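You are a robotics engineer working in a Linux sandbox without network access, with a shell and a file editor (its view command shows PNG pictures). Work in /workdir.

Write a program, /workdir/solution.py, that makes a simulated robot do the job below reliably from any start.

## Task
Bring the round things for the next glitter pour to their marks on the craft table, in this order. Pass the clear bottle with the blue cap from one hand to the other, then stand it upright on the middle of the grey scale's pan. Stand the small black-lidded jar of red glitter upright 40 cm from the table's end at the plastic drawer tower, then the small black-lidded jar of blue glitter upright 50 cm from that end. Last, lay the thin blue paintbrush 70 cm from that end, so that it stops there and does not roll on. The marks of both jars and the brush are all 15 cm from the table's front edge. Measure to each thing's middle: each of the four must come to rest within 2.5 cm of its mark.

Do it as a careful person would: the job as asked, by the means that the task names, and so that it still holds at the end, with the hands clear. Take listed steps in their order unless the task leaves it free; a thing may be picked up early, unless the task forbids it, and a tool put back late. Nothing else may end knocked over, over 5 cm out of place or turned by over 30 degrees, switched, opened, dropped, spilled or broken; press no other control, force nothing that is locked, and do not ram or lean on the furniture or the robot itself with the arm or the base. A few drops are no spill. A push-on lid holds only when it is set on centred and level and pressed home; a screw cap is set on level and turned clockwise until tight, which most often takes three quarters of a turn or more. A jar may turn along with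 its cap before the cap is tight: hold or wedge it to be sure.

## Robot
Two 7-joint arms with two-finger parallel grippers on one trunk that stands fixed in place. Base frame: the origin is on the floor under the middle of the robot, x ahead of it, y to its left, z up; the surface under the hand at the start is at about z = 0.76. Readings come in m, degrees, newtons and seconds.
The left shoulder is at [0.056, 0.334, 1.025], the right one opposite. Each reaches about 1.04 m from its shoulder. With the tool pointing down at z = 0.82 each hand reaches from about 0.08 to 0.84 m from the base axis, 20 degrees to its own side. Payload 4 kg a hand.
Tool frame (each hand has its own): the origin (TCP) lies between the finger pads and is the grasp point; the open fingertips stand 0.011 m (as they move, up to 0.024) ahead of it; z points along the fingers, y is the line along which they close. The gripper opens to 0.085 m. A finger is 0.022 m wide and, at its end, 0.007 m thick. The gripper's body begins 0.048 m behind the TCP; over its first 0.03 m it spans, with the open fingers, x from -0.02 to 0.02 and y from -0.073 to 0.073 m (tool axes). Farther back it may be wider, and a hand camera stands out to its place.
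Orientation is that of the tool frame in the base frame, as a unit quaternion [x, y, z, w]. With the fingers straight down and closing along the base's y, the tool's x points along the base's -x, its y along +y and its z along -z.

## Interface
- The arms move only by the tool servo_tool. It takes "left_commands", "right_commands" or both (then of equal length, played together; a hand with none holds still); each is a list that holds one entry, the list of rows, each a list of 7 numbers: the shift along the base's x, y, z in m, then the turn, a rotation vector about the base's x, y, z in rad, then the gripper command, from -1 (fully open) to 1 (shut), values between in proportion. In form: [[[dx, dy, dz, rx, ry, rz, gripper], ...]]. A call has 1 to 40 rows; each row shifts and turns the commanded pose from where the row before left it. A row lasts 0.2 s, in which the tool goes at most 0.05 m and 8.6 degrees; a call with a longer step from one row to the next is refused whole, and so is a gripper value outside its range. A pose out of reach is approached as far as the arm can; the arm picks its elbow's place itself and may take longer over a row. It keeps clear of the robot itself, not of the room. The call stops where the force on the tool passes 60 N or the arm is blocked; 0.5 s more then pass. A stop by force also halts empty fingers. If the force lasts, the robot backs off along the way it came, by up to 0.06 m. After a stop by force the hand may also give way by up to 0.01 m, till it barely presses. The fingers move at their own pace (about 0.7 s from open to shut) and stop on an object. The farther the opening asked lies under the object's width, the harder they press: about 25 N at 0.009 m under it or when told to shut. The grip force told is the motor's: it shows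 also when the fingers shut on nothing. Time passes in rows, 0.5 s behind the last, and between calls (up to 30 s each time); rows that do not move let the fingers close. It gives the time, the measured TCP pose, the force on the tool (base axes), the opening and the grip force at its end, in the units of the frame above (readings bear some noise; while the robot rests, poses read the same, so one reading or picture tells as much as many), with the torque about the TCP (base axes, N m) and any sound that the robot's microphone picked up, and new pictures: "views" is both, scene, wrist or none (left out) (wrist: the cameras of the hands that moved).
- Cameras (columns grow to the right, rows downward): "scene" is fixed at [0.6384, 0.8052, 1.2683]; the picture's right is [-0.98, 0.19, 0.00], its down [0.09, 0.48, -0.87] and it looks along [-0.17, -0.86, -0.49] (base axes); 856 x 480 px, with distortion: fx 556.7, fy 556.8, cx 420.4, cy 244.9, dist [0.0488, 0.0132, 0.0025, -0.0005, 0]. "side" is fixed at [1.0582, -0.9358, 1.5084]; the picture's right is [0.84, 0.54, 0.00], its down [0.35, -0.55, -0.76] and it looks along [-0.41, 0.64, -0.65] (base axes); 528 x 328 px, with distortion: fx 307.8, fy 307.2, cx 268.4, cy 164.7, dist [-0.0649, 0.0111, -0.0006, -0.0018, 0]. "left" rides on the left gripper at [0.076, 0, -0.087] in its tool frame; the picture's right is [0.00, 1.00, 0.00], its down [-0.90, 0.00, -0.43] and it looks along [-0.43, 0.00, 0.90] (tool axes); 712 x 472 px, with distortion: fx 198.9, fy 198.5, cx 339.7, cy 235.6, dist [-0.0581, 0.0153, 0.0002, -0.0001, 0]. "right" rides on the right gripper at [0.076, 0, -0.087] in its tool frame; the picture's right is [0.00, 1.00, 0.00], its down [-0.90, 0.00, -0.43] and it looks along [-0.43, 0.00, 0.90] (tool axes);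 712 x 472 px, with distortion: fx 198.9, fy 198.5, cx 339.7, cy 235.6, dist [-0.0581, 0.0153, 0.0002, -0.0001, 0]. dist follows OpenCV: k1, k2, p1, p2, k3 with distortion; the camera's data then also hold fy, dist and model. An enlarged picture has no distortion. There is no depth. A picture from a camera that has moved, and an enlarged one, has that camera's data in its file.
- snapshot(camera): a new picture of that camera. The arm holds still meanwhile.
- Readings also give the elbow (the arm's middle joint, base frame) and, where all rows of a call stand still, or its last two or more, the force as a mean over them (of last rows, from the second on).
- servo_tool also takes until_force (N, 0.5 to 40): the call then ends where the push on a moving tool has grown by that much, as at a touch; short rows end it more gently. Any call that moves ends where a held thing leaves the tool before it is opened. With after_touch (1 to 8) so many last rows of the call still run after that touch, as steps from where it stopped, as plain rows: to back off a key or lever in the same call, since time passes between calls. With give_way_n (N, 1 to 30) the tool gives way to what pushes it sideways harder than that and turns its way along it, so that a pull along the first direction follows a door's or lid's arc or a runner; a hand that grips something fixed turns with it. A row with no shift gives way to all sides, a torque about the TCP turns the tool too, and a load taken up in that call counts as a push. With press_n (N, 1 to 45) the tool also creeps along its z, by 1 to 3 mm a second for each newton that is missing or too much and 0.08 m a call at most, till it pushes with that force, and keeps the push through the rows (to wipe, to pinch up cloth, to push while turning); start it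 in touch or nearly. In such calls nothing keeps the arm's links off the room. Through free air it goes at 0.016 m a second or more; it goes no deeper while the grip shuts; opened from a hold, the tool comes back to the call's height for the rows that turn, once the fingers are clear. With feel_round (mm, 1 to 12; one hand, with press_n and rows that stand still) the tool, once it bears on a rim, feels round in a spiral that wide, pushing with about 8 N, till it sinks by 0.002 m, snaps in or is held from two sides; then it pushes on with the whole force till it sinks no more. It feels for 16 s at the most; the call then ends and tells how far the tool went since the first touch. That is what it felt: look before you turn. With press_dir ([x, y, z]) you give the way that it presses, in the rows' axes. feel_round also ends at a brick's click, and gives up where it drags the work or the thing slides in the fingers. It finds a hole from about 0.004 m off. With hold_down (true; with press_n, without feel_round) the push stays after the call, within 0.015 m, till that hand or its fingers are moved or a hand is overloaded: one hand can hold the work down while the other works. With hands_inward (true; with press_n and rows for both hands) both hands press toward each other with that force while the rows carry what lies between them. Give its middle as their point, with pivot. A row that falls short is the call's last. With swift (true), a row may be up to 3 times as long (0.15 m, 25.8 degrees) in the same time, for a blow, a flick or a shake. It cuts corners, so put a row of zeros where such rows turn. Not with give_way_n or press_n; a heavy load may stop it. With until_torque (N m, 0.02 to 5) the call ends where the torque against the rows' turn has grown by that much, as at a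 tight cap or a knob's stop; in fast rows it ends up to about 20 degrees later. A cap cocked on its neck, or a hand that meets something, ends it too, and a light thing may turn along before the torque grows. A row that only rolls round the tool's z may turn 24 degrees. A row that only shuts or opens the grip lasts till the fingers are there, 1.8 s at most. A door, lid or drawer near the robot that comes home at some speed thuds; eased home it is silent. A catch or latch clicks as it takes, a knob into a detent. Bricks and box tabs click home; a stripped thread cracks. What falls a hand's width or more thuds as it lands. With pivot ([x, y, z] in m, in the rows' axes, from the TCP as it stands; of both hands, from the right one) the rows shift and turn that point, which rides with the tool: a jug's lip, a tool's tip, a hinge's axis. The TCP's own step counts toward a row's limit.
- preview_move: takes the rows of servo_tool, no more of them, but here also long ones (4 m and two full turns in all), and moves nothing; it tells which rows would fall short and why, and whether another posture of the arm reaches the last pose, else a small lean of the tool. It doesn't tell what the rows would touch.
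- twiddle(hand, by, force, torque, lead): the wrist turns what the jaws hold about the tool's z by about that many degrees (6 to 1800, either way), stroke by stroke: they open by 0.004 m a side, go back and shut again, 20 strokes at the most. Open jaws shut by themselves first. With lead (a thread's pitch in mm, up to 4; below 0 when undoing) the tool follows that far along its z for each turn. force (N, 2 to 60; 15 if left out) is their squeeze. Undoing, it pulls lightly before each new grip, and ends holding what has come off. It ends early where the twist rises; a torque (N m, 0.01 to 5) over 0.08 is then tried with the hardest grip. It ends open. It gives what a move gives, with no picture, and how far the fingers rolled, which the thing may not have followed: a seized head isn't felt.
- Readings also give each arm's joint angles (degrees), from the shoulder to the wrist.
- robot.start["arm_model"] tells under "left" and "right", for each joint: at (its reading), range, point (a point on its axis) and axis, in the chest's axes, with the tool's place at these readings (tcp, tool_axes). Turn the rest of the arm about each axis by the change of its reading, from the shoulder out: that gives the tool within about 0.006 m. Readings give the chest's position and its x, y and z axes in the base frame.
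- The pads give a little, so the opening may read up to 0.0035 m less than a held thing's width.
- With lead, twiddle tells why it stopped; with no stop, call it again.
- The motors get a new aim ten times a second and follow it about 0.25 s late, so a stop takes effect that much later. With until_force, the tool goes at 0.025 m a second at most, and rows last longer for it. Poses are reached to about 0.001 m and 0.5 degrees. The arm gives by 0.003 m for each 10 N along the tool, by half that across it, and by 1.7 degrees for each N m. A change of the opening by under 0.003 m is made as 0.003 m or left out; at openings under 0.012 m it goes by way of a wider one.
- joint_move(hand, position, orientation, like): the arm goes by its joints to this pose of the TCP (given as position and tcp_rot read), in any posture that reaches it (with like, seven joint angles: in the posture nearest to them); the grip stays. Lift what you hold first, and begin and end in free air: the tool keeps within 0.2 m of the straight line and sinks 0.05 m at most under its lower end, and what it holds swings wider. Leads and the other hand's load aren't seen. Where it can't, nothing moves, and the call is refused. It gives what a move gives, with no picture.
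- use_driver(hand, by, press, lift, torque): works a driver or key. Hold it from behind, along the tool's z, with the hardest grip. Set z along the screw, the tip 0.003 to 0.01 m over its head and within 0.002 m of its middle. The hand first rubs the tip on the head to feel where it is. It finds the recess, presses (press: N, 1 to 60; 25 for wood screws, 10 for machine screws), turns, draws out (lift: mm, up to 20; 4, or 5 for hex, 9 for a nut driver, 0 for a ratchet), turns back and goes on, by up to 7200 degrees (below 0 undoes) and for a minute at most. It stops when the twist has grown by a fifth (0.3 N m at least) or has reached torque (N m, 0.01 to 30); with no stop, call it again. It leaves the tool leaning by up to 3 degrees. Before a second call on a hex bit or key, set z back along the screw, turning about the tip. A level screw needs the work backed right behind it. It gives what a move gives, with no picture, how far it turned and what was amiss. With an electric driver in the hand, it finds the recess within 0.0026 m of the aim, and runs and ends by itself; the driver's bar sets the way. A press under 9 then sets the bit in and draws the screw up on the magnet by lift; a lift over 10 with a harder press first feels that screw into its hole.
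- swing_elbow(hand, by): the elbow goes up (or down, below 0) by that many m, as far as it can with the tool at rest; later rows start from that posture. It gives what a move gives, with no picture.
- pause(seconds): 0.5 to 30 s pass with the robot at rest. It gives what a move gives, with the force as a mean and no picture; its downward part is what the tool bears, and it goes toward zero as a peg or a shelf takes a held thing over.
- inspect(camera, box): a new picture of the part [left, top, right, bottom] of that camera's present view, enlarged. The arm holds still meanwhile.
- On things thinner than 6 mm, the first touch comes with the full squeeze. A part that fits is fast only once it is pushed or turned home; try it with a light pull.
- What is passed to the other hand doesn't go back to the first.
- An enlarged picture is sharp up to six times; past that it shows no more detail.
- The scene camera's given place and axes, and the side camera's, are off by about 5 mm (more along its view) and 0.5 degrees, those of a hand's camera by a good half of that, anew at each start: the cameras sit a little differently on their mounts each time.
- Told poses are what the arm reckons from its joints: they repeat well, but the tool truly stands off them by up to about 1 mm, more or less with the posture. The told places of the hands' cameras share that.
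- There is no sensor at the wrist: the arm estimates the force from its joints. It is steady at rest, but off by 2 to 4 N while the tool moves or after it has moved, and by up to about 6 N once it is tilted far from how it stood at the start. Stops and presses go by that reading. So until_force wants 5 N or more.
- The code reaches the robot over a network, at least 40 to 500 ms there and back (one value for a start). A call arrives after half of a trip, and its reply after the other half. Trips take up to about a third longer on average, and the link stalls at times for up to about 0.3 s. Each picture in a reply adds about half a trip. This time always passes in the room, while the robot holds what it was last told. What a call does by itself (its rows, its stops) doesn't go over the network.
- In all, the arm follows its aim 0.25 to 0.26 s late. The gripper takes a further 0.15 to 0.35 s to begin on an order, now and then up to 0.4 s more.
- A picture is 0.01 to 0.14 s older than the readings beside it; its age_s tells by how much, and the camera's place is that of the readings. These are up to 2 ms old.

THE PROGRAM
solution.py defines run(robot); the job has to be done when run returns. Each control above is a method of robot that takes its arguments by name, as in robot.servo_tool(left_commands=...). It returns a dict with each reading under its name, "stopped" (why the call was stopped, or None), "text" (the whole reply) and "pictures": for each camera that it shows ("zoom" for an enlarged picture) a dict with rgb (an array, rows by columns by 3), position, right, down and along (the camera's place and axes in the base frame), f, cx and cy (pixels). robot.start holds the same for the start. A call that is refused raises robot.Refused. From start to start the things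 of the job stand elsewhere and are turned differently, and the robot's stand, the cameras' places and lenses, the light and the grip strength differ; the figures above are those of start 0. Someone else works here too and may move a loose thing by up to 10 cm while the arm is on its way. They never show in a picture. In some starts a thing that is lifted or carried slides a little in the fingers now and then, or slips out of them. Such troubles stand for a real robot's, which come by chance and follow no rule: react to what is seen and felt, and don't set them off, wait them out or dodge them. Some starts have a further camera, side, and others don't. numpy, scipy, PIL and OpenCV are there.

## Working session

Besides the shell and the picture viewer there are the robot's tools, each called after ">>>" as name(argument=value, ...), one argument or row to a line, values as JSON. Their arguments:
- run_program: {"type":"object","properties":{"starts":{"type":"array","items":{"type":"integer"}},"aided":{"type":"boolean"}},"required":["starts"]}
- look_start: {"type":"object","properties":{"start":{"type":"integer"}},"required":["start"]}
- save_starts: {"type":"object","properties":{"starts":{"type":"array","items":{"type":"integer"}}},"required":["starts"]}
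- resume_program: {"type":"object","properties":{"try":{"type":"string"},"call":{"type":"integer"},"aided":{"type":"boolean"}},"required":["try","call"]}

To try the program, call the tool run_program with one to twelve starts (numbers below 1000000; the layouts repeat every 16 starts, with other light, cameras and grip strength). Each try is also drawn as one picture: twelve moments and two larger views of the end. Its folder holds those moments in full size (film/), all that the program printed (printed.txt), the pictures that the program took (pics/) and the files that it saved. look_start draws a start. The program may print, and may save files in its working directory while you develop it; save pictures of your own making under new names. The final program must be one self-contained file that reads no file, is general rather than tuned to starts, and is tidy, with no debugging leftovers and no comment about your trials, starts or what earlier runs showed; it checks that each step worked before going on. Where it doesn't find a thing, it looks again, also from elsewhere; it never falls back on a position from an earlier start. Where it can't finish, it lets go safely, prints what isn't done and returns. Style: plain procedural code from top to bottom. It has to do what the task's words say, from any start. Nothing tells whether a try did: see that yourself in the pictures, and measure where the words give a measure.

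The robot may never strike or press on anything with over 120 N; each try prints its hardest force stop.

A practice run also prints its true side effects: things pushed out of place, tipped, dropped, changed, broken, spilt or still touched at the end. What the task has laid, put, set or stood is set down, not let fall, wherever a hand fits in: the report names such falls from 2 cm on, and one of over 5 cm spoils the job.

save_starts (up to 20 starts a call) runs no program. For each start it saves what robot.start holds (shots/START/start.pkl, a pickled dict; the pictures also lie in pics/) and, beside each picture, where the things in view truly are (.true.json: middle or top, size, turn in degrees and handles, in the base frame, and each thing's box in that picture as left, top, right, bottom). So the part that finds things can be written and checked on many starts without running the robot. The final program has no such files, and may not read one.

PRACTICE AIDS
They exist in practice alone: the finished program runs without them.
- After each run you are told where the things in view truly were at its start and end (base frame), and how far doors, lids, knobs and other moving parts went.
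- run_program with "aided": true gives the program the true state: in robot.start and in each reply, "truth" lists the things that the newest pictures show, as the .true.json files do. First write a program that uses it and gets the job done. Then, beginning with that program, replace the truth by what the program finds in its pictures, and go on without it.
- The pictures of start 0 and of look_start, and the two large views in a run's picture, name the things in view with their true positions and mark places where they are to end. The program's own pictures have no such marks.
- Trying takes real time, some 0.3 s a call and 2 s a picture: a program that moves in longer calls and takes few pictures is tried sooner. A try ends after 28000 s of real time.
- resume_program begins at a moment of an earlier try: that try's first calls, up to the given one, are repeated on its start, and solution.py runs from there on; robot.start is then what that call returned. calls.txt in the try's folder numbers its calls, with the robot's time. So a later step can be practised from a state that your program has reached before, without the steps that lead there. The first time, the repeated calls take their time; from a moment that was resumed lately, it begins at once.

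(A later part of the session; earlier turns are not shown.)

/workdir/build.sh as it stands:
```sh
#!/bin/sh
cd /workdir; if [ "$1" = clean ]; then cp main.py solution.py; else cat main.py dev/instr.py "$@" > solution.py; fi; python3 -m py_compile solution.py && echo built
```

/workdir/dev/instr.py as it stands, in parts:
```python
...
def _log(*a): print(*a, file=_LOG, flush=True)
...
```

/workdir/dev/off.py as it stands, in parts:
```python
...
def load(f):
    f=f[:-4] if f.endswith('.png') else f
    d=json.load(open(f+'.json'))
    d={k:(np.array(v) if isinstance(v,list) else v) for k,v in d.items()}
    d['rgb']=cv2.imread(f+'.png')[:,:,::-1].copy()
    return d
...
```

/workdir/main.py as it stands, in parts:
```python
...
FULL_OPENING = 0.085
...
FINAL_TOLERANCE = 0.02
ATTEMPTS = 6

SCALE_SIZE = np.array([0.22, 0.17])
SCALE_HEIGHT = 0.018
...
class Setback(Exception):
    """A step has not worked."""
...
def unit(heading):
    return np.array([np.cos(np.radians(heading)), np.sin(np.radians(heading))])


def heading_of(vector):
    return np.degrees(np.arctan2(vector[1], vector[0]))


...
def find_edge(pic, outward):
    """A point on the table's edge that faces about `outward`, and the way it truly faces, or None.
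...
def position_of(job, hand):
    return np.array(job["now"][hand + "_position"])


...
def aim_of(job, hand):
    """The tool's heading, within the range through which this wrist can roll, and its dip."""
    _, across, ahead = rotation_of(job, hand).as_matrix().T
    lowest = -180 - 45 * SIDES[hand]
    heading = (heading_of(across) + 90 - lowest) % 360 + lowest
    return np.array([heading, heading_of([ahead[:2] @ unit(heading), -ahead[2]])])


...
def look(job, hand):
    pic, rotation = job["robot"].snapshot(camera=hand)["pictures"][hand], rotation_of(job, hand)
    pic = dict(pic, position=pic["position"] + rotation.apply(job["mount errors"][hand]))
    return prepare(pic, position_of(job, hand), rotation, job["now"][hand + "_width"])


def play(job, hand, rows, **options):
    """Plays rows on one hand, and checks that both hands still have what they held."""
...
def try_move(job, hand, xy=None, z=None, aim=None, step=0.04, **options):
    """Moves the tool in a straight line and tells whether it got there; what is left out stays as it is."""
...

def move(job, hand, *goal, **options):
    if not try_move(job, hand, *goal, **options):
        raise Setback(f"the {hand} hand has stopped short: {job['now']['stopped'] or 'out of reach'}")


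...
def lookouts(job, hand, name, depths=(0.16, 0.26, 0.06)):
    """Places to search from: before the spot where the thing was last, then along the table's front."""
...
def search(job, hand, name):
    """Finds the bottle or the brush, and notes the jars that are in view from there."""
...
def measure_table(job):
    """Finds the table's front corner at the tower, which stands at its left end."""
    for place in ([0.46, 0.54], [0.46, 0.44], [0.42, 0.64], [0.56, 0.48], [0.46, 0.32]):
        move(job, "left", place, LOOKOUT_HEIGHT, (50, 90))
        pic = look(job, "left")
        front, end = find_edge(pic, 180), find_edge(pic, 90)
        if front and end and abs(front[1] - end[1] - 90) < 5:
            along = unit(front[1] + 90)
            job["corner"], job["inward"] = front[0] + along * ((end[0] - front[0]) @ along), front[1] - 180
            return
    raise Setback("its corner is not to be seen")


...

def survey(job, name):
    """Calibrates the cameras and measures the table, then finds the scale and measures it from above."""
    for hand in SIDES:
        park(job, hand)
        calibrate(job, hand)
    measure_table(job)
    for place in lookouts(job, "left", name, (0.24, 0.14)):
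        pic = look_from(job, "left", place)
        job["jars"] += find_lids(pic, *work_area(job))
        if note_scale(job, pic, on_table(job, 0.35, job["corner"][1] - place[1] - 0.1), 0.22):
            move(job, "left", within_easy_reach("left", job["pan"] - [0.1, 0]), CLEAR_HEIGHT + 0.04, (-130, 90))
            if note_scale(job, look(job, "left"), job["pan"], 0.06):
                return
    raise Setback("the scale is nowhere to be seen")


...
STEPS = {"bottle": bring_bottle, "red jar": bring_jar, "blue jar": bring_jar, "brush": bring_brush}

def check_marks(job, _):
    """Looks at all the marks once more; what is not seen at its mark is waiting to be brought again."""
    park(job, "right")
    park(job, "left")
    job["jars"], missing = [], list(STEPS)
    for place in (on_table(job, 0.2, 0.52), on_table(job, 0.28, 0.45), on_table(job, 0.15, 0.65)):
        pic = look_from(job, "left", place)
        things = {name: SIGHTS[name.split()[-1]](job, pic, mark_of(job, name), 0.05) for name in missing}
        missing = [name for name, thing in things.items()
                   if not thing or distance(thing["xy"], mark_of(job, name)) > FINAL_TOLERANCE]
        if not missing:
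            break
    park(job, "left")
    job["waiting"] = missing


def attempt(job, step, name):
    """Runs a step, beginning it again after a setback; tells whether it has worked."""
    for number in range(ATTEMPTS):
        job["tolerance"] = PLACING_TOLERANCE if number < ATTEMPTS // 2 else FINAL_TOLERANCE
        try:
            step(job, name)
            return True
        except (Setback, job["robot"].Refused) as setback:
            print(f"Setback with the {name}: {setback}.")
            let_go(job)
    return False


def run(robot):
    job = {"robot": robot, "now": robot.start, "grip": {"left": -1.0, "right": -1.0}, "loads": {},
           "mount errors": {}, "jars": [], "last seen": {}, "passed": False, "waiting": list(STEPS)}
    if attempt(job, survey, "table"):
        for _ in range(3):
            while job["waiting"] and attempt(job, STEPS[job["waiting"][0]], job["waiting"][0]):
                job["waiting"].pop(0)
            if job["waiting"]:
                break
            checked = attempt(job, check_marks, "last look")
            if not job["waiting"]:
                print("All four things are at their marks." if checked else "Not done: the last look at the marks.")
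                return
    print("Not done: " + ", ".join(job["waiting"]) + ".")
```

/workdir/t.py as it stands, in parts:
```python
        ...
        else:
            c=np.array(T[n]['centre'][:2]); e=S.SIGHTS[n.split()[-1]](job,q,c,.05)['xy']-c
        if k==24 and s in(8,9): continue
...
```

```bash
cd /workdir && cat > dev/moved.py <<'EOF'
import sys,re,glob,numpy as np
for d in sorted(sum([glob.glob('/workdir/runs/'+p) for p in sys.argv[1:]],[])):
    try: log=open(d+'/log.txt').read()
    except: continue
    for l in log.splitlines():
        m=re.search(r'sight \(,(\w+),([\w ]+),(\[[^\]]*\]),[\d.]+\) -> \{xy:(\[[^\]]*\])',l)
        if m:
            s=np.linalg.norm(np.subtract(eval(m[3]),eval(m[4])))
            if s>.012: print(d[-11:],m[1],m[2],m[3],m[4],'%.0f mm'%(1000*s))
        if 'RAISED' in l or 'SHORT' in l: print(d[-11:],re.sub(' +',' ',l)[:200])
EOF
python3 dev/moved.py '00[789]_*' '01*'; grep -n -B8 -A3 RAISED runs/011_start58/log.txt | sed 's/  */ /g; s/ F \[[^]]*\]//' | cut -c1-160
```

```text
008_start19 measure_table () RAISED Setback('its corner is not to be seen')
008_start19 measure_table () RAISED Setback('its corner is not to be seen')
008_start19 measure_table () RAISED Setback('its corner is not to be seen')
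008_start19 measure_table () RAISED Setback('its corner is not to be seen')
008_start19 measure_table () RAISED Setback('its corner is not to be seen')
008_start19 measure_table () RAISED Setback('its corner is not to be seen')
008_start23 move (,right,[0.4417, 0.0386]) RAISED Setback('it has slipped from the right hand')
008_start25 right bottle [0.5862, -0.1241] [0.5962, -0.1141] 14 mm
008_start25 left bottle [0.8102, 0.2228] [0.8232, 0.2218] 13 mm
008_start25 move (,left,[0.8272, 0.2159],1.018,(-8.705,65.894)) RAISED Setback('the left hand has not got to [0.83 0.22 1.02]')
008_start25 move (,left) RAISED Setback('the left hand has not got to [0.69 0.22 1.08]')
008_start25 park (,left,False) RAISED Setback('the left hand has not got to [0.69 0.22 1.08]')
008_start25 move (,left) RAISED Setback('the left hand has not got to [0.69 0.22 1.08]')
008_start25 park (,left,False) RAISED Setback('the left hand has not got to [0.69 0.22 1.08]')
008_start25 move (,left) RAISED Setback('the left hand has not got to [0.69 0.22 1.08]')
008_start25 park (,left,False) RAISED Setback('the left hand has not got to [0.69 0.22 1.08]')
008_start25 move (,left) RAISED Setback('the left hand has not got to [0.68 0.22 1.08]')
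008_start25 park (,left,False) RAISED Setback('the left hand has not got to [0.68 0.22 1.08]')
008_start30 measure_table () RAISED Setback('its corner is not to be seen')
008_start30 measure_table () RAISED Setback('its corner is not to be seen')
008_start30 measure_table () RAISED Setback('its corner is not to be seen')
008_start30 measure_table () RAISED Setback('its corner is not to be seen')
008_start30 measure_table () RAISED Setback('its corner is not to be seen')
008_start30 measure_table () RAISED Setback('its corner is not to be seen')
009_start18 92.5 move SHORT left [0.71 0.217 0.834] [ 0. 20.] j [ 4 60 -18 118 -18 -72 16] w 0.0567 F [-3.8, -4.4, -2.1] stopped in row 6 (left hand): the force on the tool changed by as much as was asked; the co
009_start18 138.8 move SHORT left [0.458 0.253 0.794] [-30. 84.] j [ 2 33 -10 119 8 22 13] w 0.0387 F [-0.7, -0.5, -0.8] stopped in row 7 (left hand): the force on the tool changed by as much as was asked; the co
009_start18 177.1 move SHORT left [0.458 0.152 0.795] [-30. 79.] j [ 20 33 -4 119 5 16 2] w 0.0387 F [-0.5, -1.0, -0.8] stopped in row 7 (left hand): the force on the tool changed by as much as was asked; the com
009_start18 212.7 move SHORT right [ 0.457 -0.047 0.787] [90. 90.] j [31 43 -7 97 8 41 48] w 0.0083 F [-0.5, 0.4, 1.4] stopped in row 6 (right hand): the force on the tool changed by as much as was asked; the com
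009_start35 92.7 move SHORT left [0.808 0.317 0.833] [ 1. 20.] j [ -2 60 -6 103 -4 -53 7] w 0.0573 F [0.8, 2.9, 0.3] stopped in row 6 (left hand): the force on the tool changed by as much as was asked; the comman
009_start35 132.6 move SHORT left [0.562 0.352 0.794] [-30. 80.] j [-12 40 -9 103 0 30 35] w 0.0387 F [-1.2, -1.4, -1.0] stopped in row 7 (left hand): the force on the tool changed by as much as was asked; the co
009_start35 172.3 move SHORT left [0.562 0.254 0.796] [-30. 75.] j [ -5 39 -14 108 6 20 20] w 0.0387 F [0.8, 0.0, -0.9] stopped in row 7 (left hand): the force on the tool changed by as much as was asked; the com
009_start35 try_move (,right,[0.5608, 0.0527]) RAISED Setback('it has slipped from the right hand')
009_start35 right brush [0.5717, -0.1044] [0.5697, -0.1563] 52 mm
009_start35 236.8 move SHORT right [0.561 0.053 0.786] [90. 90.] j [ 28 60 -22 61 22 63 40] w 0.0083 F [0.1, -0.7, 1.5] stopped in row 6 (right hand): the force on the tool changed by as much as was asked; the co
009_start39 95.9 move SHORT left [0.707 0.269 0.833] [ 0. 20.] j [ -2 59 -17 121 -11 -71 15] w 0.056 F [-0.1, 3.2, 1.2] stopped in row 5 (left hand): the force on the tool changed by as much as was asked; the com
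009_start39 140.3 move SHORT left [0.462 0.301 0.796] [-30. 84.] j [ -1 32 -3 119 -2 23 30] w 0.0389 F [-0.2, 1.5, 2.5] stopped in row 7 (left hand): the force on the tool changed by as much as was asked; the com
009_start39 179.9 move SHORT left [0.462 0.201 0.796] [-30. 82.] j [ 16 33 -1 118 -4 21 18] w 0.0389 F [-0.8, 1.0, 1.8] stopped in row 7 (left hand): the force on the tool changed by as much as was asked; the com
009_start39 214.0 move SHORT right [0.461 0.002 0.787] [90. 90.] j [ 27 48 -21 90 21 47 34] w 0.0084 F [-0.1, -0.7, 0.1] stopped in row 6 (right hand): the force on the tool changed by as much as was asked; the c
009_start41 89.3 move SHORT left [0.813 0.221 0.834] [-0. 20.] j [ 10 60 -5 99 -17 -51 11] w 0.0571 F [-1.6, -0.1, 0.7] stopped in row 6 (left hand): the force on the tool changed by as much as was asked; the com
009_start41 134.7 move SHORT left [0.555 0.251 0.795] [-30. 76.] j [ -4 39 -13 108 8 21 17] w 0.0389 F [0.3, 0.1, 0.1] stopped in row 8 (left hand): the force on the tool changed by as much as was asked; the comm
009_start41 170.9 move SHORT left [0.554 0.149 0.795] [-30. 69.] j [ 9 39 -11 112 13 10 1] w 0.0389 F [-0.7, -0.2, 0.6] stopped in row 8 (left hand): the force on the tool changed by as much as was asked; the com
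009_start41 204.2 move SHORT right [ 0.551 -0.051 0.786] [89. 90.] j [ 19 52 -20 79 20 53 45] w 0.0081 F [0.8, -0.7, 2.7] stopped in row 6 (right hand): the force on the tool changed by as much as was asked; the 
009_start46 106.5 move SHORT left [0.816 0.317 0.833] [ 0. 19.] j [ -2 60 -5 101 -3 -52 6] w 0.0574 F [-0.1, 1.3, -0.7] stopped in row 6 (left hand): the force on the tool changed by as much as was asked; the com
009_start46 156.0 move SHORT left [0.557 0.352 0.795] [-30. 80.] j [-13 40 -10 104 2 29 34] w 0.0388 F [0.3, 0.7, 1.2] stopped in row 7 (left hand): the force on the tool changed by as much as was asked; the comm
009_start46 198.3 move SHORT left [0.558 0.252 0.795] [-30. 75.] j [ -5 39 -14 108 7 20 19] w 0.0388 F [0.0, 0.3, 0.8] stopped in row 7 (left hand): the force on the tool changed by as much as was asked; the comm
009_start46 238.0 move SHORT right [0.558 0.054 0.786] [90. 90.] j [ 33 58 -10 61 9 61 47] w 0.0084 F [1.1, -1.0, 2.7] stopped in row 6 (right hand): the force on the tool changed by as much as was asked; the com
009_start55 96.8 move SHORT left [0.712 0.268 0.833] [ 0. 20.] j [ -2 59 -16 120 -12 -70 15] w 0.0573 F [-2.0, 0.7, 0.6] stopped in row 6 (left hand): the force on the tool changed by as much as was asked; the co
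009_start55 143.2 move SHORT left [0.46 0.301 0.795] [-30. 84.] j [ -1 32 -4 120 -1 23 28] w 0.0387 F [-0.6, -0.9, 1.1] stopped in row 7 (left hand): the force on the tool changed by as much as was asked; the com
009_start55 181.3 move SHORT left [0.46 0.201 0.796] [-30. 82.] j [ 15 33 -2 118 -2 21 15] w 0.0387 F [1.0, 1.1, -0.2] stopped in row 7 (left hand): the force on the tool changed by as much as was asked; the comm
009_start55 214.9 move SHORT right [0.46 0.001 0.786] [90. 90.] j [ 29 47 -18 90 18 46 36] w 0.0084 F [-1.4, -1.2, 1.8] stopped in row 6 (right hand): the force on the tool changed by as much as was asked; the co
010_start48 103.5 move SHORT left [0.76 0.269 0.834] [-0. 19.] j [ 0 59 -12 111 -10 -62 12] w 0.0564 F [-3.7, 2.2, 1.0] stopped in row 6 (left hand): the force on the tool changed by as much as was asked; the com
010_start48 155.2 move SHORT left [0.51 0.3 0.796] [-30. 84.] j [ -5 37 -10 110 8 29 20] w 0.0388 F [-1.8, 2.0, 1.8] stopped in row 7 (left hand): the force on the tool changed by as much as was asked; the comman
010_start48 197.4 move SHORT left [0.51 0.201 0.796] [-30. 78.] j [ 7 36 -9 114 6 19 10] w 0.0388 F [-2.7, 0.5, 1.8] stopped in row 7 (left hand): the force on the tool changed by as much as was asked; the comman
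010_start48 236.4 move SHORT right [0.509 0.001 0.786] [90. 90.] j [32 50 -9 81 9 50 47] w 0.0085 F [-1.4, -0.6, 1.9] stopped in row 6 (right hand): the force on the tool changed by as much as was asked; the comm
010_start49 86.2 move SHORT left [0.71 0.32 0.832] [-0. 19.] j [-10 60 -15 121 -2 -71 13] w 0.0578 F [-0.7, 0.2, -1.8] stopped in row 6 (left hand): the force on the tool changed by as much as was asked; the comm
010_start49 129.3 move SHORT left [0.463 0.354 0.794] [-30. 84.] j [-16 34 -13 119 9 24 27] w 0.0388 F [-1.8, 1.6, -0.2] stopped in row 7 (left hand): the force on the tool changed by as much as was asked; the co
010_start49 163.5 move SHORT left [0.461 0.253 0.796] [-30. 84.] j [ 1 33 -10 119 9 23 12] w 0.0388 F [-0.7, 1.6, 0.3] stopped in row 7 (left hand): the force on the tool changed by as much as was asked; the comm
010_start49 197.7 move SHORT right [0.462 0.054 0.786] [90. 90.] j [ 35 51 -16 81 16 51 34] w 0.0084 F [0.9, 0.0, 1.3] stopped in row 7 (right hand): the force on the tool changed by as much as was asked; the com
010_start52 93.9 move SHORT left [0.707 0.218 0.834] [-0. 20.] j [ 4 59 -18 119 -19 -71 17] w 0.0557 F [-1.3, 2.7, 1.9] stopped in row 6 (left hand): the force on the tool changed by as much as was asked; the com
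010_start52 142.7 move SHORT left [0.46 0.249 0.795] [-30. 84.] j [ 3 33 -10 119 9 23 12] w 0.0389 F [-0.6, -0.1, 2.1] stopped in row 8 (left hand): the force on the tool changed by as much as was asked; the comm
010_start52 180.9 move SHORT left [0.46 0.149 0.796] [-30. 79.] j [ 20 33 -4 119 5 17 2] w 0.0389 F [-0.9, 1.2, 2.2] stopped in row 7 (left hand): the force on the tool changed by as much as was asked; the comman
010_start52 215.8 move SHORT right [ 0.458 -0.05 0.786] [89. 90.] j [ 12 49 -37 97 38 47 23] w 0.0085 F [0.4, -0.6, 1.5] stopped in row 7 (right hand): the force on the tool changed by as much as was asked; the c
010_start53 85.5 move SHORT left [0.711 0.267 0.834] [-0. 20.] j [ -2 59 -16 120 -11 -71 15] w 0.0564 F [0.0, -1.3, -2.2] stopped in row 6 (left hand): the force on the tool changed by as much as was asked; the c
010_start53 128.0 move SHORT left [0.461 0.302 0.795] [-30. 84.] j [ -1 33 -4 119 -2 23 30] w 0.0389 F [1.0, -1.8, -3.0] stopped in row 7 (left hand): the force on the tool changed by as much as was asked; the co
010_start53 162.5 move SHORT left [0.459 0.203 0.795] [-30. 82.] j [ 15 33 -2 119 -2 21 16] w 0.0389 F [-0.5, -1.0, -0.7] stopped in row 7 (left hand): the force on the tool changed by as much as was asked; the c
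010_start53 192.7 move SHORT right [0.46 0.003 0.787] [90. 90.] j [ 30 47 -16 90 16 46 38] w 0.0083 F [-2.1, 1.9, 2.2] stopped in row 6 (right hand): the force on the tool changed by as much as was asked; the com
010_start54 86.8 move SHORT left [0.807 0.269 0.834] [ 0. 20.] j [ 3 60 -7 102 -10 -54 9] w 0.0568 F [0.6, -2.7, -2.5] stopped in row 6 (left hand): the force on the tool changed by as much as was asked; the comm
010_start54 127.1 move SHORT left [0.559 0.302 0.796] [-30. 78.] j [-11 40 -15 106 8 25 22] w 0.0388 F [-0.4, -1.1, -1.8] stopped in row 7 (left hand): the force on the tool changed by as much as was asked; the c
010_start54 162.0 move SHORT left [0.558 0.202 0.795] [-30. 72.] j [ 0 39 -15 110 15 16 6] w 0.0388 F [-0.4, -0.4, -1.3] stopped in row 7 (left hand): the force on the tool changed by as much as was asked; the co
010_start54 193.2 move SHORT right [0.558 0.001 0.786] [90. 90.] j [ 23 56 -22 70 22 58 42] w 0.0084 F [-1.0, -0.4, 3.3] stopped in row 6 (right hand): the force on the tool changed by as much as was asked; the c
010_start56 84.2 move SHORT left [0.815 0.267 0.833] [-0. 20.] j [ 4 60 -6 101 -10 -52 8] w 0.0561 F [-5.1, 0.4, -0.5] stopped in row 7 (left hand): the force on the tool changed by as much as was asked; the comm
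010_start56 126.9 move SHORT left [0.555 0.301 0.795] [-30. 78.] j [-10 39 -14 106 7 25 23] w 0.0389 F [-1.3, -1.0, -0.3] stopped in row 7 (left hand): the force on the tool changed by as much as was asked; the c
010_start56 163.1 move SHORT left [0.553 0.2 0.795] [-30. 72.] j [ 2 39 -14 111 12 15 8] w 0.0389 F [-2.0, -0.6, -0.4] stopped in row 8 (left hand): the force on the tool changed by as much as was asked; the comm
010_start56 195.8 move SHORT right [0.552 0.001 0.786] [89. 90.] j [ 25 54 -17 72 17 56 44] w 0.0083 F [-0.1, -2.7, 1.6] stopped in row 7 (right hand): the force on the tool changed by as much as was asked; the c
011_start58 86.9 move SHORT left [0.759 0.266 0.833] [-0. 20.] j [ 0 59 -12 112 -10 -62 12] w 0.0572 F [0.9, -1.5, 0.8] stopped in row 6 (left hand): the force on the tool changed by as much as was asked; the com
011_start58 131.2 move SHORT left [0.511 0.302 0.796] [-30. 84.] j [ -6 37 -11 110 8 29 21] w 0.0389 F [0.7, 0.6, 0.0] stopped in row 7 (left hand): the force on the tool changed by as much as was asked; the comm
011_start58 165.8 move SHORT left [0.509 0.202 0.796] [-30. 77.] j [ 6 36 -10 114 6 18 10] w 0.0389 F [0.7, -0.3, 1.6] stopped in row 7 (left hand): the force on the tool changed by as much as was asked; the comm
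011_start58 try_move (,right,[0.5083, 0.0013]) RAISED Setback('it has slipped from the right hand')
011_start58 223.1 move SHORT right [0.509 0.002 0.787] [90. 90.] j [ 23 52 -25 81 25 52 35] w 0.0084 F [-0.5, -0.3, 0.4] stopped in row 6 (right hand): the force on the tool changed by as much as was asked; the c
011_start59 92.2 move SHORT left [0.766 0.218 0.835] [ 0. 20.] j [ 8 59 -11 108 -18 -60 13] w 0.0557 F [-0.9, 1.0, 0.0] stopped in row 6 (left hand): the force on the tool changed by as much as was asked; the com
011_start59 141.1 move SHORT left [0.504 0.251 0.799] [-30. 81.] j [ 0 36 -10 113 7 24 15] w 0.0388 F [-0.5, 0.9, 1.2] stopped in row 6 (left hand): the force on the tool changed by as much as was asked; the comm
011_start59 177.4 move SHORT left [0.503 0.152 0.796] [-30. 74.] j [ 14 36 -7 116 6 13 4] w 0.0388 F [-0.7, 0.5, 0.3] stopped in row 7 (left hand): the force on the tool changed by as much as was asked; the comma
011_start59 210.5 move SHORT right [ 0.5 -0.048 0.786] [90. 90.] j [ 15 50 -30 89 30 49 34] w 0.0084 F [-0.4, -3.4, 1.4] stopped in row 6 (right hand): the force on the tool changed by as much as was asked; the c
011_start60 108.8 move SHORT left [0.813 0.218 0.834] [ 0. 20.] j [ 10 61 -6 99 -18 -52 12] w 0.0559 F [1.9, -1.0, 0.2] stopped in row 7 (left hand): the force on the tool changed by as much as was asked; the com
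011_start60 154.2 move SHORT left [0.562 0.255 0.795] [-30. 75.] j [ -5 40 -15 107 9 21 17] w 0.0389 F [-0.6, -0.4, 0.5] stopped in row 7 (left hand): the force on the tool changed by as much as was asked; the co
011_start60 191.8 move SHORT left [0.563 0.154 0.795] [-30. 69.] j [ 8 40 -12 111 16 10 -1] w 0.0389 F [-0.5, 0.6, 2.0] stopped in row 7 (left hand): the force on the tool changed by as much as was asked; the com
011_start60 225.0 move SHORT right [ 0.564 -0.045 0.786] [90. 90.] j [ 20 53 -18 76 18 54 49] w 0.0084 F [0.0, 0.0, 1.1] stopped in row 7 (right hand): the force on the tool changed by as much as was asked; the c
011_start61 109.1 move SHORT left [0.708 0.267 0.832] [-0. 20.] j [ -2 60 -17 121 -11 -72 15] w 0.0568 F [-1.9, -1.4, 0.7] stopped in row 6 (left hand): the force on the tool changed by as much as was asked; the 
011_start61 154.5 move SHORT left [0.456 0.302 0.797] [-30. 84.] j [ -6 32 -11 120 9 23 19] w 0.0388 F [-0.6, 0.5, 1.0] stopped in row 6 (left hand): the force on the tool changed by as much as was asked; the com
011_start61 189.7 move SHORT left [0.458 0.202 0.795] [-30. 82.] j [ 11 33 -7 119 6 21 8] w 0.0388 F [-1.8, 0.6, 1.9] stopped in row 8 (left hand): the force on the tool changed by as much as was asked; the comma
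011_start61 222.7 move SHORT right [0.457 0.001 0.785] [90. 90.] j [ 29 47 -18 90 19 46 35] w 0.0084 F [-0.8, -1.6, 2.5] stopped in row 6 (right hand): the force on the tool changed by as much as was asked; the c
011_start63 100.3 move SHORT left [0.758 0.316 0.834] [ 0. 20.] j [ -5 59 -10 113 -3 -62 10] w 0.0569 F [0.6, 0.5, 4.6] stopped in row 6 (left hand): the force on the tool changed by as much as was asked; the com
011_start63 152.5 move SHORT left [0.508 0.354 0.796] [-30. 84.] j [-13 37 -11 110 7 29 28] w 0.0386 F [-1.5, -1.7, 3.6] stopped in row 7 (left hand): the force on the tool changed by as much as was asked; the co
011_start63 193.4 move SHORT left [0.506 0.255 0.795] [-30. 81.] j [ -1 36 -11 113 7 23 16] w 0.0386 F [0.0, -1.0, 3.0] stopped in row 7 (left hand): the force on the tool changed by as much as was asked; the com
011_start63 right brush [0.539, -0.2251] [0.4752, -0.2331] 64 mm
011_start63 right brush [0.4752, -0.2331] [0.4526, -0.2606] 36 mm
011_start63 239.8 move SHORT right [0.505 0.054 0.786] [89. 90.] j [39 53 -2 73 2 54 47] w 0.0086 F [0.8, 0.5, 0.7] stopped in row 6 (right hand): the force on the tool changed by as much as was asked; the comman
126-185.4 move right [ 0.466 -0.242 0.93 ] [90. 90.] j [ 0 22 -16 102 7 56 70] w 0.04 
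127- sight (,right,brush,[0.4669, -0.2423],0.130) -> {xy:[0.4658, -0.2398],foot:0.760,heading:89.391,kind:brush}
128-187.2 move right [ 0.466 -0.24 0.82 ] [89. 90.] j [ 3 34 -13 110 12 38 66] w 0.04 
129- sight (,right,brush,[0.4658, -0.2398],0.130) -> {xy:[0.466, -0.2398],foot:0.760,heading:89.333,kind:brush}
130-189.3 move right [ 0.466 -0.24 0.786] [89. 90.] j [ 4 37 -12 112 13 32 64] w 0.04 
131- sight (,right,brush,[0.466, -0.2398],0.130) -> {xy:[0.4663, -0.2401],foot:0.760,heading:89.334,kind:brush}
132-190.8 set_opening right [ 0.466 -0.24 0.786] [89. 90.] j [ 4 37 -12 112 13 32 64] w 0.0084 
133-191.8 move right [ 0.466 -0.24 0.806] [89. 90.] j [ 3 35 -13 110 12 36 66] w 0.0084 
134:try_move (,right,[0.5083, 0.0013]) RAISED Setback('it has slipped from the right hand')
135-195.4 set_opening right [ 0.5 -0.039 0.806] [90. 90.] j [ 27 45 -10 87 9 49 49] w 0.03 
136-196.6 move right [ 0.5 -0.039 0.866] [90. 90.] j [ 26 40 -11 84 8 57 50] w 0.03 
137-197.9 move right [ 0.5 -0.039 1. ] [90. 90.] j [ 26 33 -13 71 7 77 51] w 0.03 
```

```bash
cd /workdir && cp main.py dev/main_v009.py && python3 - <<'EOF'
s=open('main.py').read()
def rep(a,b):
    global s
    assert s.count(a)==1,(s.count(a),a)
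    s=s.replace(a,b)
rep('''def move(job, hand, *goal, **options):
    if not try_move(job, hand, *goal, **options):
''','''def move(job, hand, xy=None, z=None, aim=None, step=0.04, **options):
    if not try_move(job, hand, xy, z, aim, step, **options):
''')
rep('''    """Finds the table's front corner at the tower, which stands at its left end."""
    for place in''','''    """Finds the table's front corner at the tower, which stands at its left end, and how its front edge runs.

    The piece of that edge under the right hand makes the direction more exact.
    """
    far = find_edge(look(job, "right"), 180)
    for place in''')
rep('''            along = unit(front[1] + 90)
            job["corner"], job["inward"] = front[0] + along * ((end[0] - front[0]) @ along), front[1] - 180
            return
''','''            point, inward = front[0], front[1] - 180
            if far and abs(heading_of(point - far[0]) - 90 - inward) < 3:
                inward = heading_of(point - far[0]) - 90
            along = unit(inward + 90)
            job["corner"], job["inward"] = point + along * ((end[0] - point) @ along), inward
            return
''')
rep('def survey(job, name):','def survey(job):')
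rep('lookouts(job, "left", name, (0.24, 0.14))','lookouts(job, "left", "scale", (0.24, 0.14))')
rep('def check_marks(job, _):','def check_marks(job):')
rep('def attempt(job, step, name):','def attempt(job, what, step, *arguments):')
rep('            step(job, name)\n','            step(job, *arguments)\n')
rep('print(f"Setback with the {name}: {setback}.")','print(f"Setback with the {what}: {setback}.")')
a=s.index('def run(robot):')
s=s[:a]+'''def bring_waiting(job):
    """Brings the waiting things in their order, and stops at one that cannot be brought."""
    for name in list(job["waiting"]):
        if not attempt(job, name, STEPS[name], name):
            return False
        job["waiting"].remove(name)
    return True


def run(robot):
    job = {"robot": robot, "now": robot.start, "grip": {"left": -1.0, "right": -1.0}, "loads": {},
           "mount errors": {}, "jars": [], "last seen": {}, "passed": False, "waiting": list(STEPS)}
    if attempt(job, "table", survey):
        for _ in range(ROUNDS):
            if not (bring_waiting(job) and attempt(job, "last look", check_marks)):
                break
            if not job["waiting"]:
                print("All four things are at their marks.")
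                return
    print("Not done: " + ", ".join(job["waiting"] or ["the last look at the marks"]) + ".")
'''
rep('ATTEMPTS = 6\n','ATTEMPTS = 6\nROUNDS = 3\n')
open('main.py','w').write(s)
EOF
cat > dev/fault.py <<'EOF'


# ---- development fault injection (aided runs only)
_F = {'spec': None, 'n': {}}
_FAULTS = FAULTS_PLACEHOLDER
def _truth(job, word):
    r = job['robot'].snapshot(camera='scene')
    return [(t.get('name'), t.get('middle')) for t in r.get('truth', []) if word in t.get('name', '')]
_carry0 = carry
def carry(job, hand, name, goal, heading):
    key = (name, hand)
    _F['n'][key] = _F['n'].get(key, 0) + 1
    for kind, fname, fhand, nth, value in _F['spec']:
        if (fname, fhand) == key and nth == _F['n'][key]:
            if kind == 'offset':
                _log('FAULT offset', name, value)
                return _carry0(job, hand, name, goal + np.array(value), heading)
            if kind == 'drop':
                p = position_of(job, hand)[:2]
                w = job['loads'][hand]['width']
                d = (goal - p) * value
                n = int(np.linalg.norm(d) / 0.025) + 1
                a = aim_of(job, hand)
                _carry0(job, hand, name, p + d, a[0] + (heading - a[0]) * value)
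                job['grip'][hand] = float(1 - 2 * min((w + 0.02) / FULL_OPENING, 1))
                del job['loads'][hand]
                play(job, hand, [np.zeros(6)] * 3)
                _log('FAULT drop', name, position_of(job, hand))
                raise Setback('it has slipped (injected)')
    return _carry0(job, hand, name, goal, heading)
_run0 = run
def run(robot):
    b = [t for t in robot.start['truth'] if t['name'] == 'resin bottle'][0]['middle']
    k = min(_FAULTS, key=lambda q: np.hypot(q[0] - b[0], q[1] - b[1]))
    _F['spec'] = _FAULTS[k]
    print('faults', _F['spec'])
    _run0(robot)
EOF
python3 - <<'EOF'
import json,glob
for i in range(16):
    T=json.load(open(glob.glob(f'/workdir/shots/{i}/pics/*scene.true.json')[0]))
    T=T if isinstance(T,list) else T.get('things',T)
    b=[t for t in T if t['name']=='resin bottle']
    print(i,b[0]['middle'] if b else None,end='; ')
EOF
```

```text
Traceback (most recent call last):
  File "<stdin>", line 6, in <module>
KeyError: 'middle'
```

```bash
cd /workdir && head -c 700 shots/3/pics/000_scene.true.json; echo; grep -n "truth" dev/aided2.py | head
```

```text
{"time_s": 0.0, "things": [{"name": "resin bottle", "centre": [0.448, -0.201, 0.834], "size": [0.058, 0.058, 0.148], "yaw": -164.0, "tilt": 0, "foot_top_z": [0.76, 0.908], "box": [354, 183, 381, 238]}, {"name": "kitchen scale pan", "top": [0.813, 0.32, 0.778], "size": [0.146, 0.14], "yaw": -90.0}, {"name": "red glitter jar", "centre": [0.67, 0.13, 0.784], "size": [0.04, 0.04, 0.048], "yaw": -90.0, "tilt": 0, "foot_top_z": [0.76, 0.808], "box": [487, 183, 503, 198]}, {"name": "table front strip", "top": [0.54, -0.15, 0.76], "size": [1.12, 0.25], "yaw": -90.0}, {"name": "blue glitter jar", "centre": [0.67, 0.02, 0.784], "size": [0.04, 0.04, 0.048],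 "yaw": -90.0, "tilt": 0, "foot_top_z": [0.76,
17:    for t in r.get('truth',[]):
42:    if 'views' in kw and r.get('truth'):
43:        S.setdefault('truths',[]).append((r['clock'],{c:p['position'] for c,p in r['pictures'].items()},dict(T)))
94:    if S['r']['left_width']<0.05: log('FAIL handover'); pickle.dump(S['truths'],open('truths.pkl','wb')); return
129:    pickle.dump(S['truths'],open('truths.pkl','wb'))
```

```bash
cd /workdir && python3 - <<'EOF'
s=open('dev/fault.py').read()
s=s.replace("['middle']","['centre']").replace("t.get('middle')","t.get('centre')")
s=s.replace("""    _F['n'][key] = _F['n'].get(key, 0) + 1
    for kind, fname, fhand, nth, value in _F['spec']:
        if (fname, fhand) == key and nth == _F['n'][key]:
""","""    for spec in list(_F['spec']):
        kind, fname, fhand, fheading, value = spec
        if (fname, fhand) == key and (fheading is None or fheading == heading):
            _F['spec'].remove(spec)
""")
s=s.replace("_FAULTS = FAULTS_PLACEHOLDER\n","")
s=s.replace("robot.start['truth'] if","(robot.start['truth']['things'] if isinstance(robot.start['truth'], dict) else robot.start['truth']) if")
open('dev/fault.py','w').write(s)
open('dev/f1.py','w').write('''
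_FAULTS = {
 (0.659,-0.169): [('offset','bottle','left',0,(0.016,0.0))],
 (0.491,-0.306): [('offset','bottle','left',0,(-0.01,0.015)), ('offset','red jar','left',None,(0.0,-0.04))],
 (0.448,-0.201): [('drop','bottle','left',-55,0.5)],
 (0.406,-0.238): [('drop','bottle','left',-38,1.0)],
 (0.563,-0.239): [('drop','bottle','left',-22,1.0)],
 (0.604,-0.124): [('drop','bottle','right',None,0.5),('drop','red jar','left',None,0.5),('drop','blue jar','left',None,0.6)],
}
''')
EOF
./build.sh dev/fault.py dev/f1.py
```

```text
built
```

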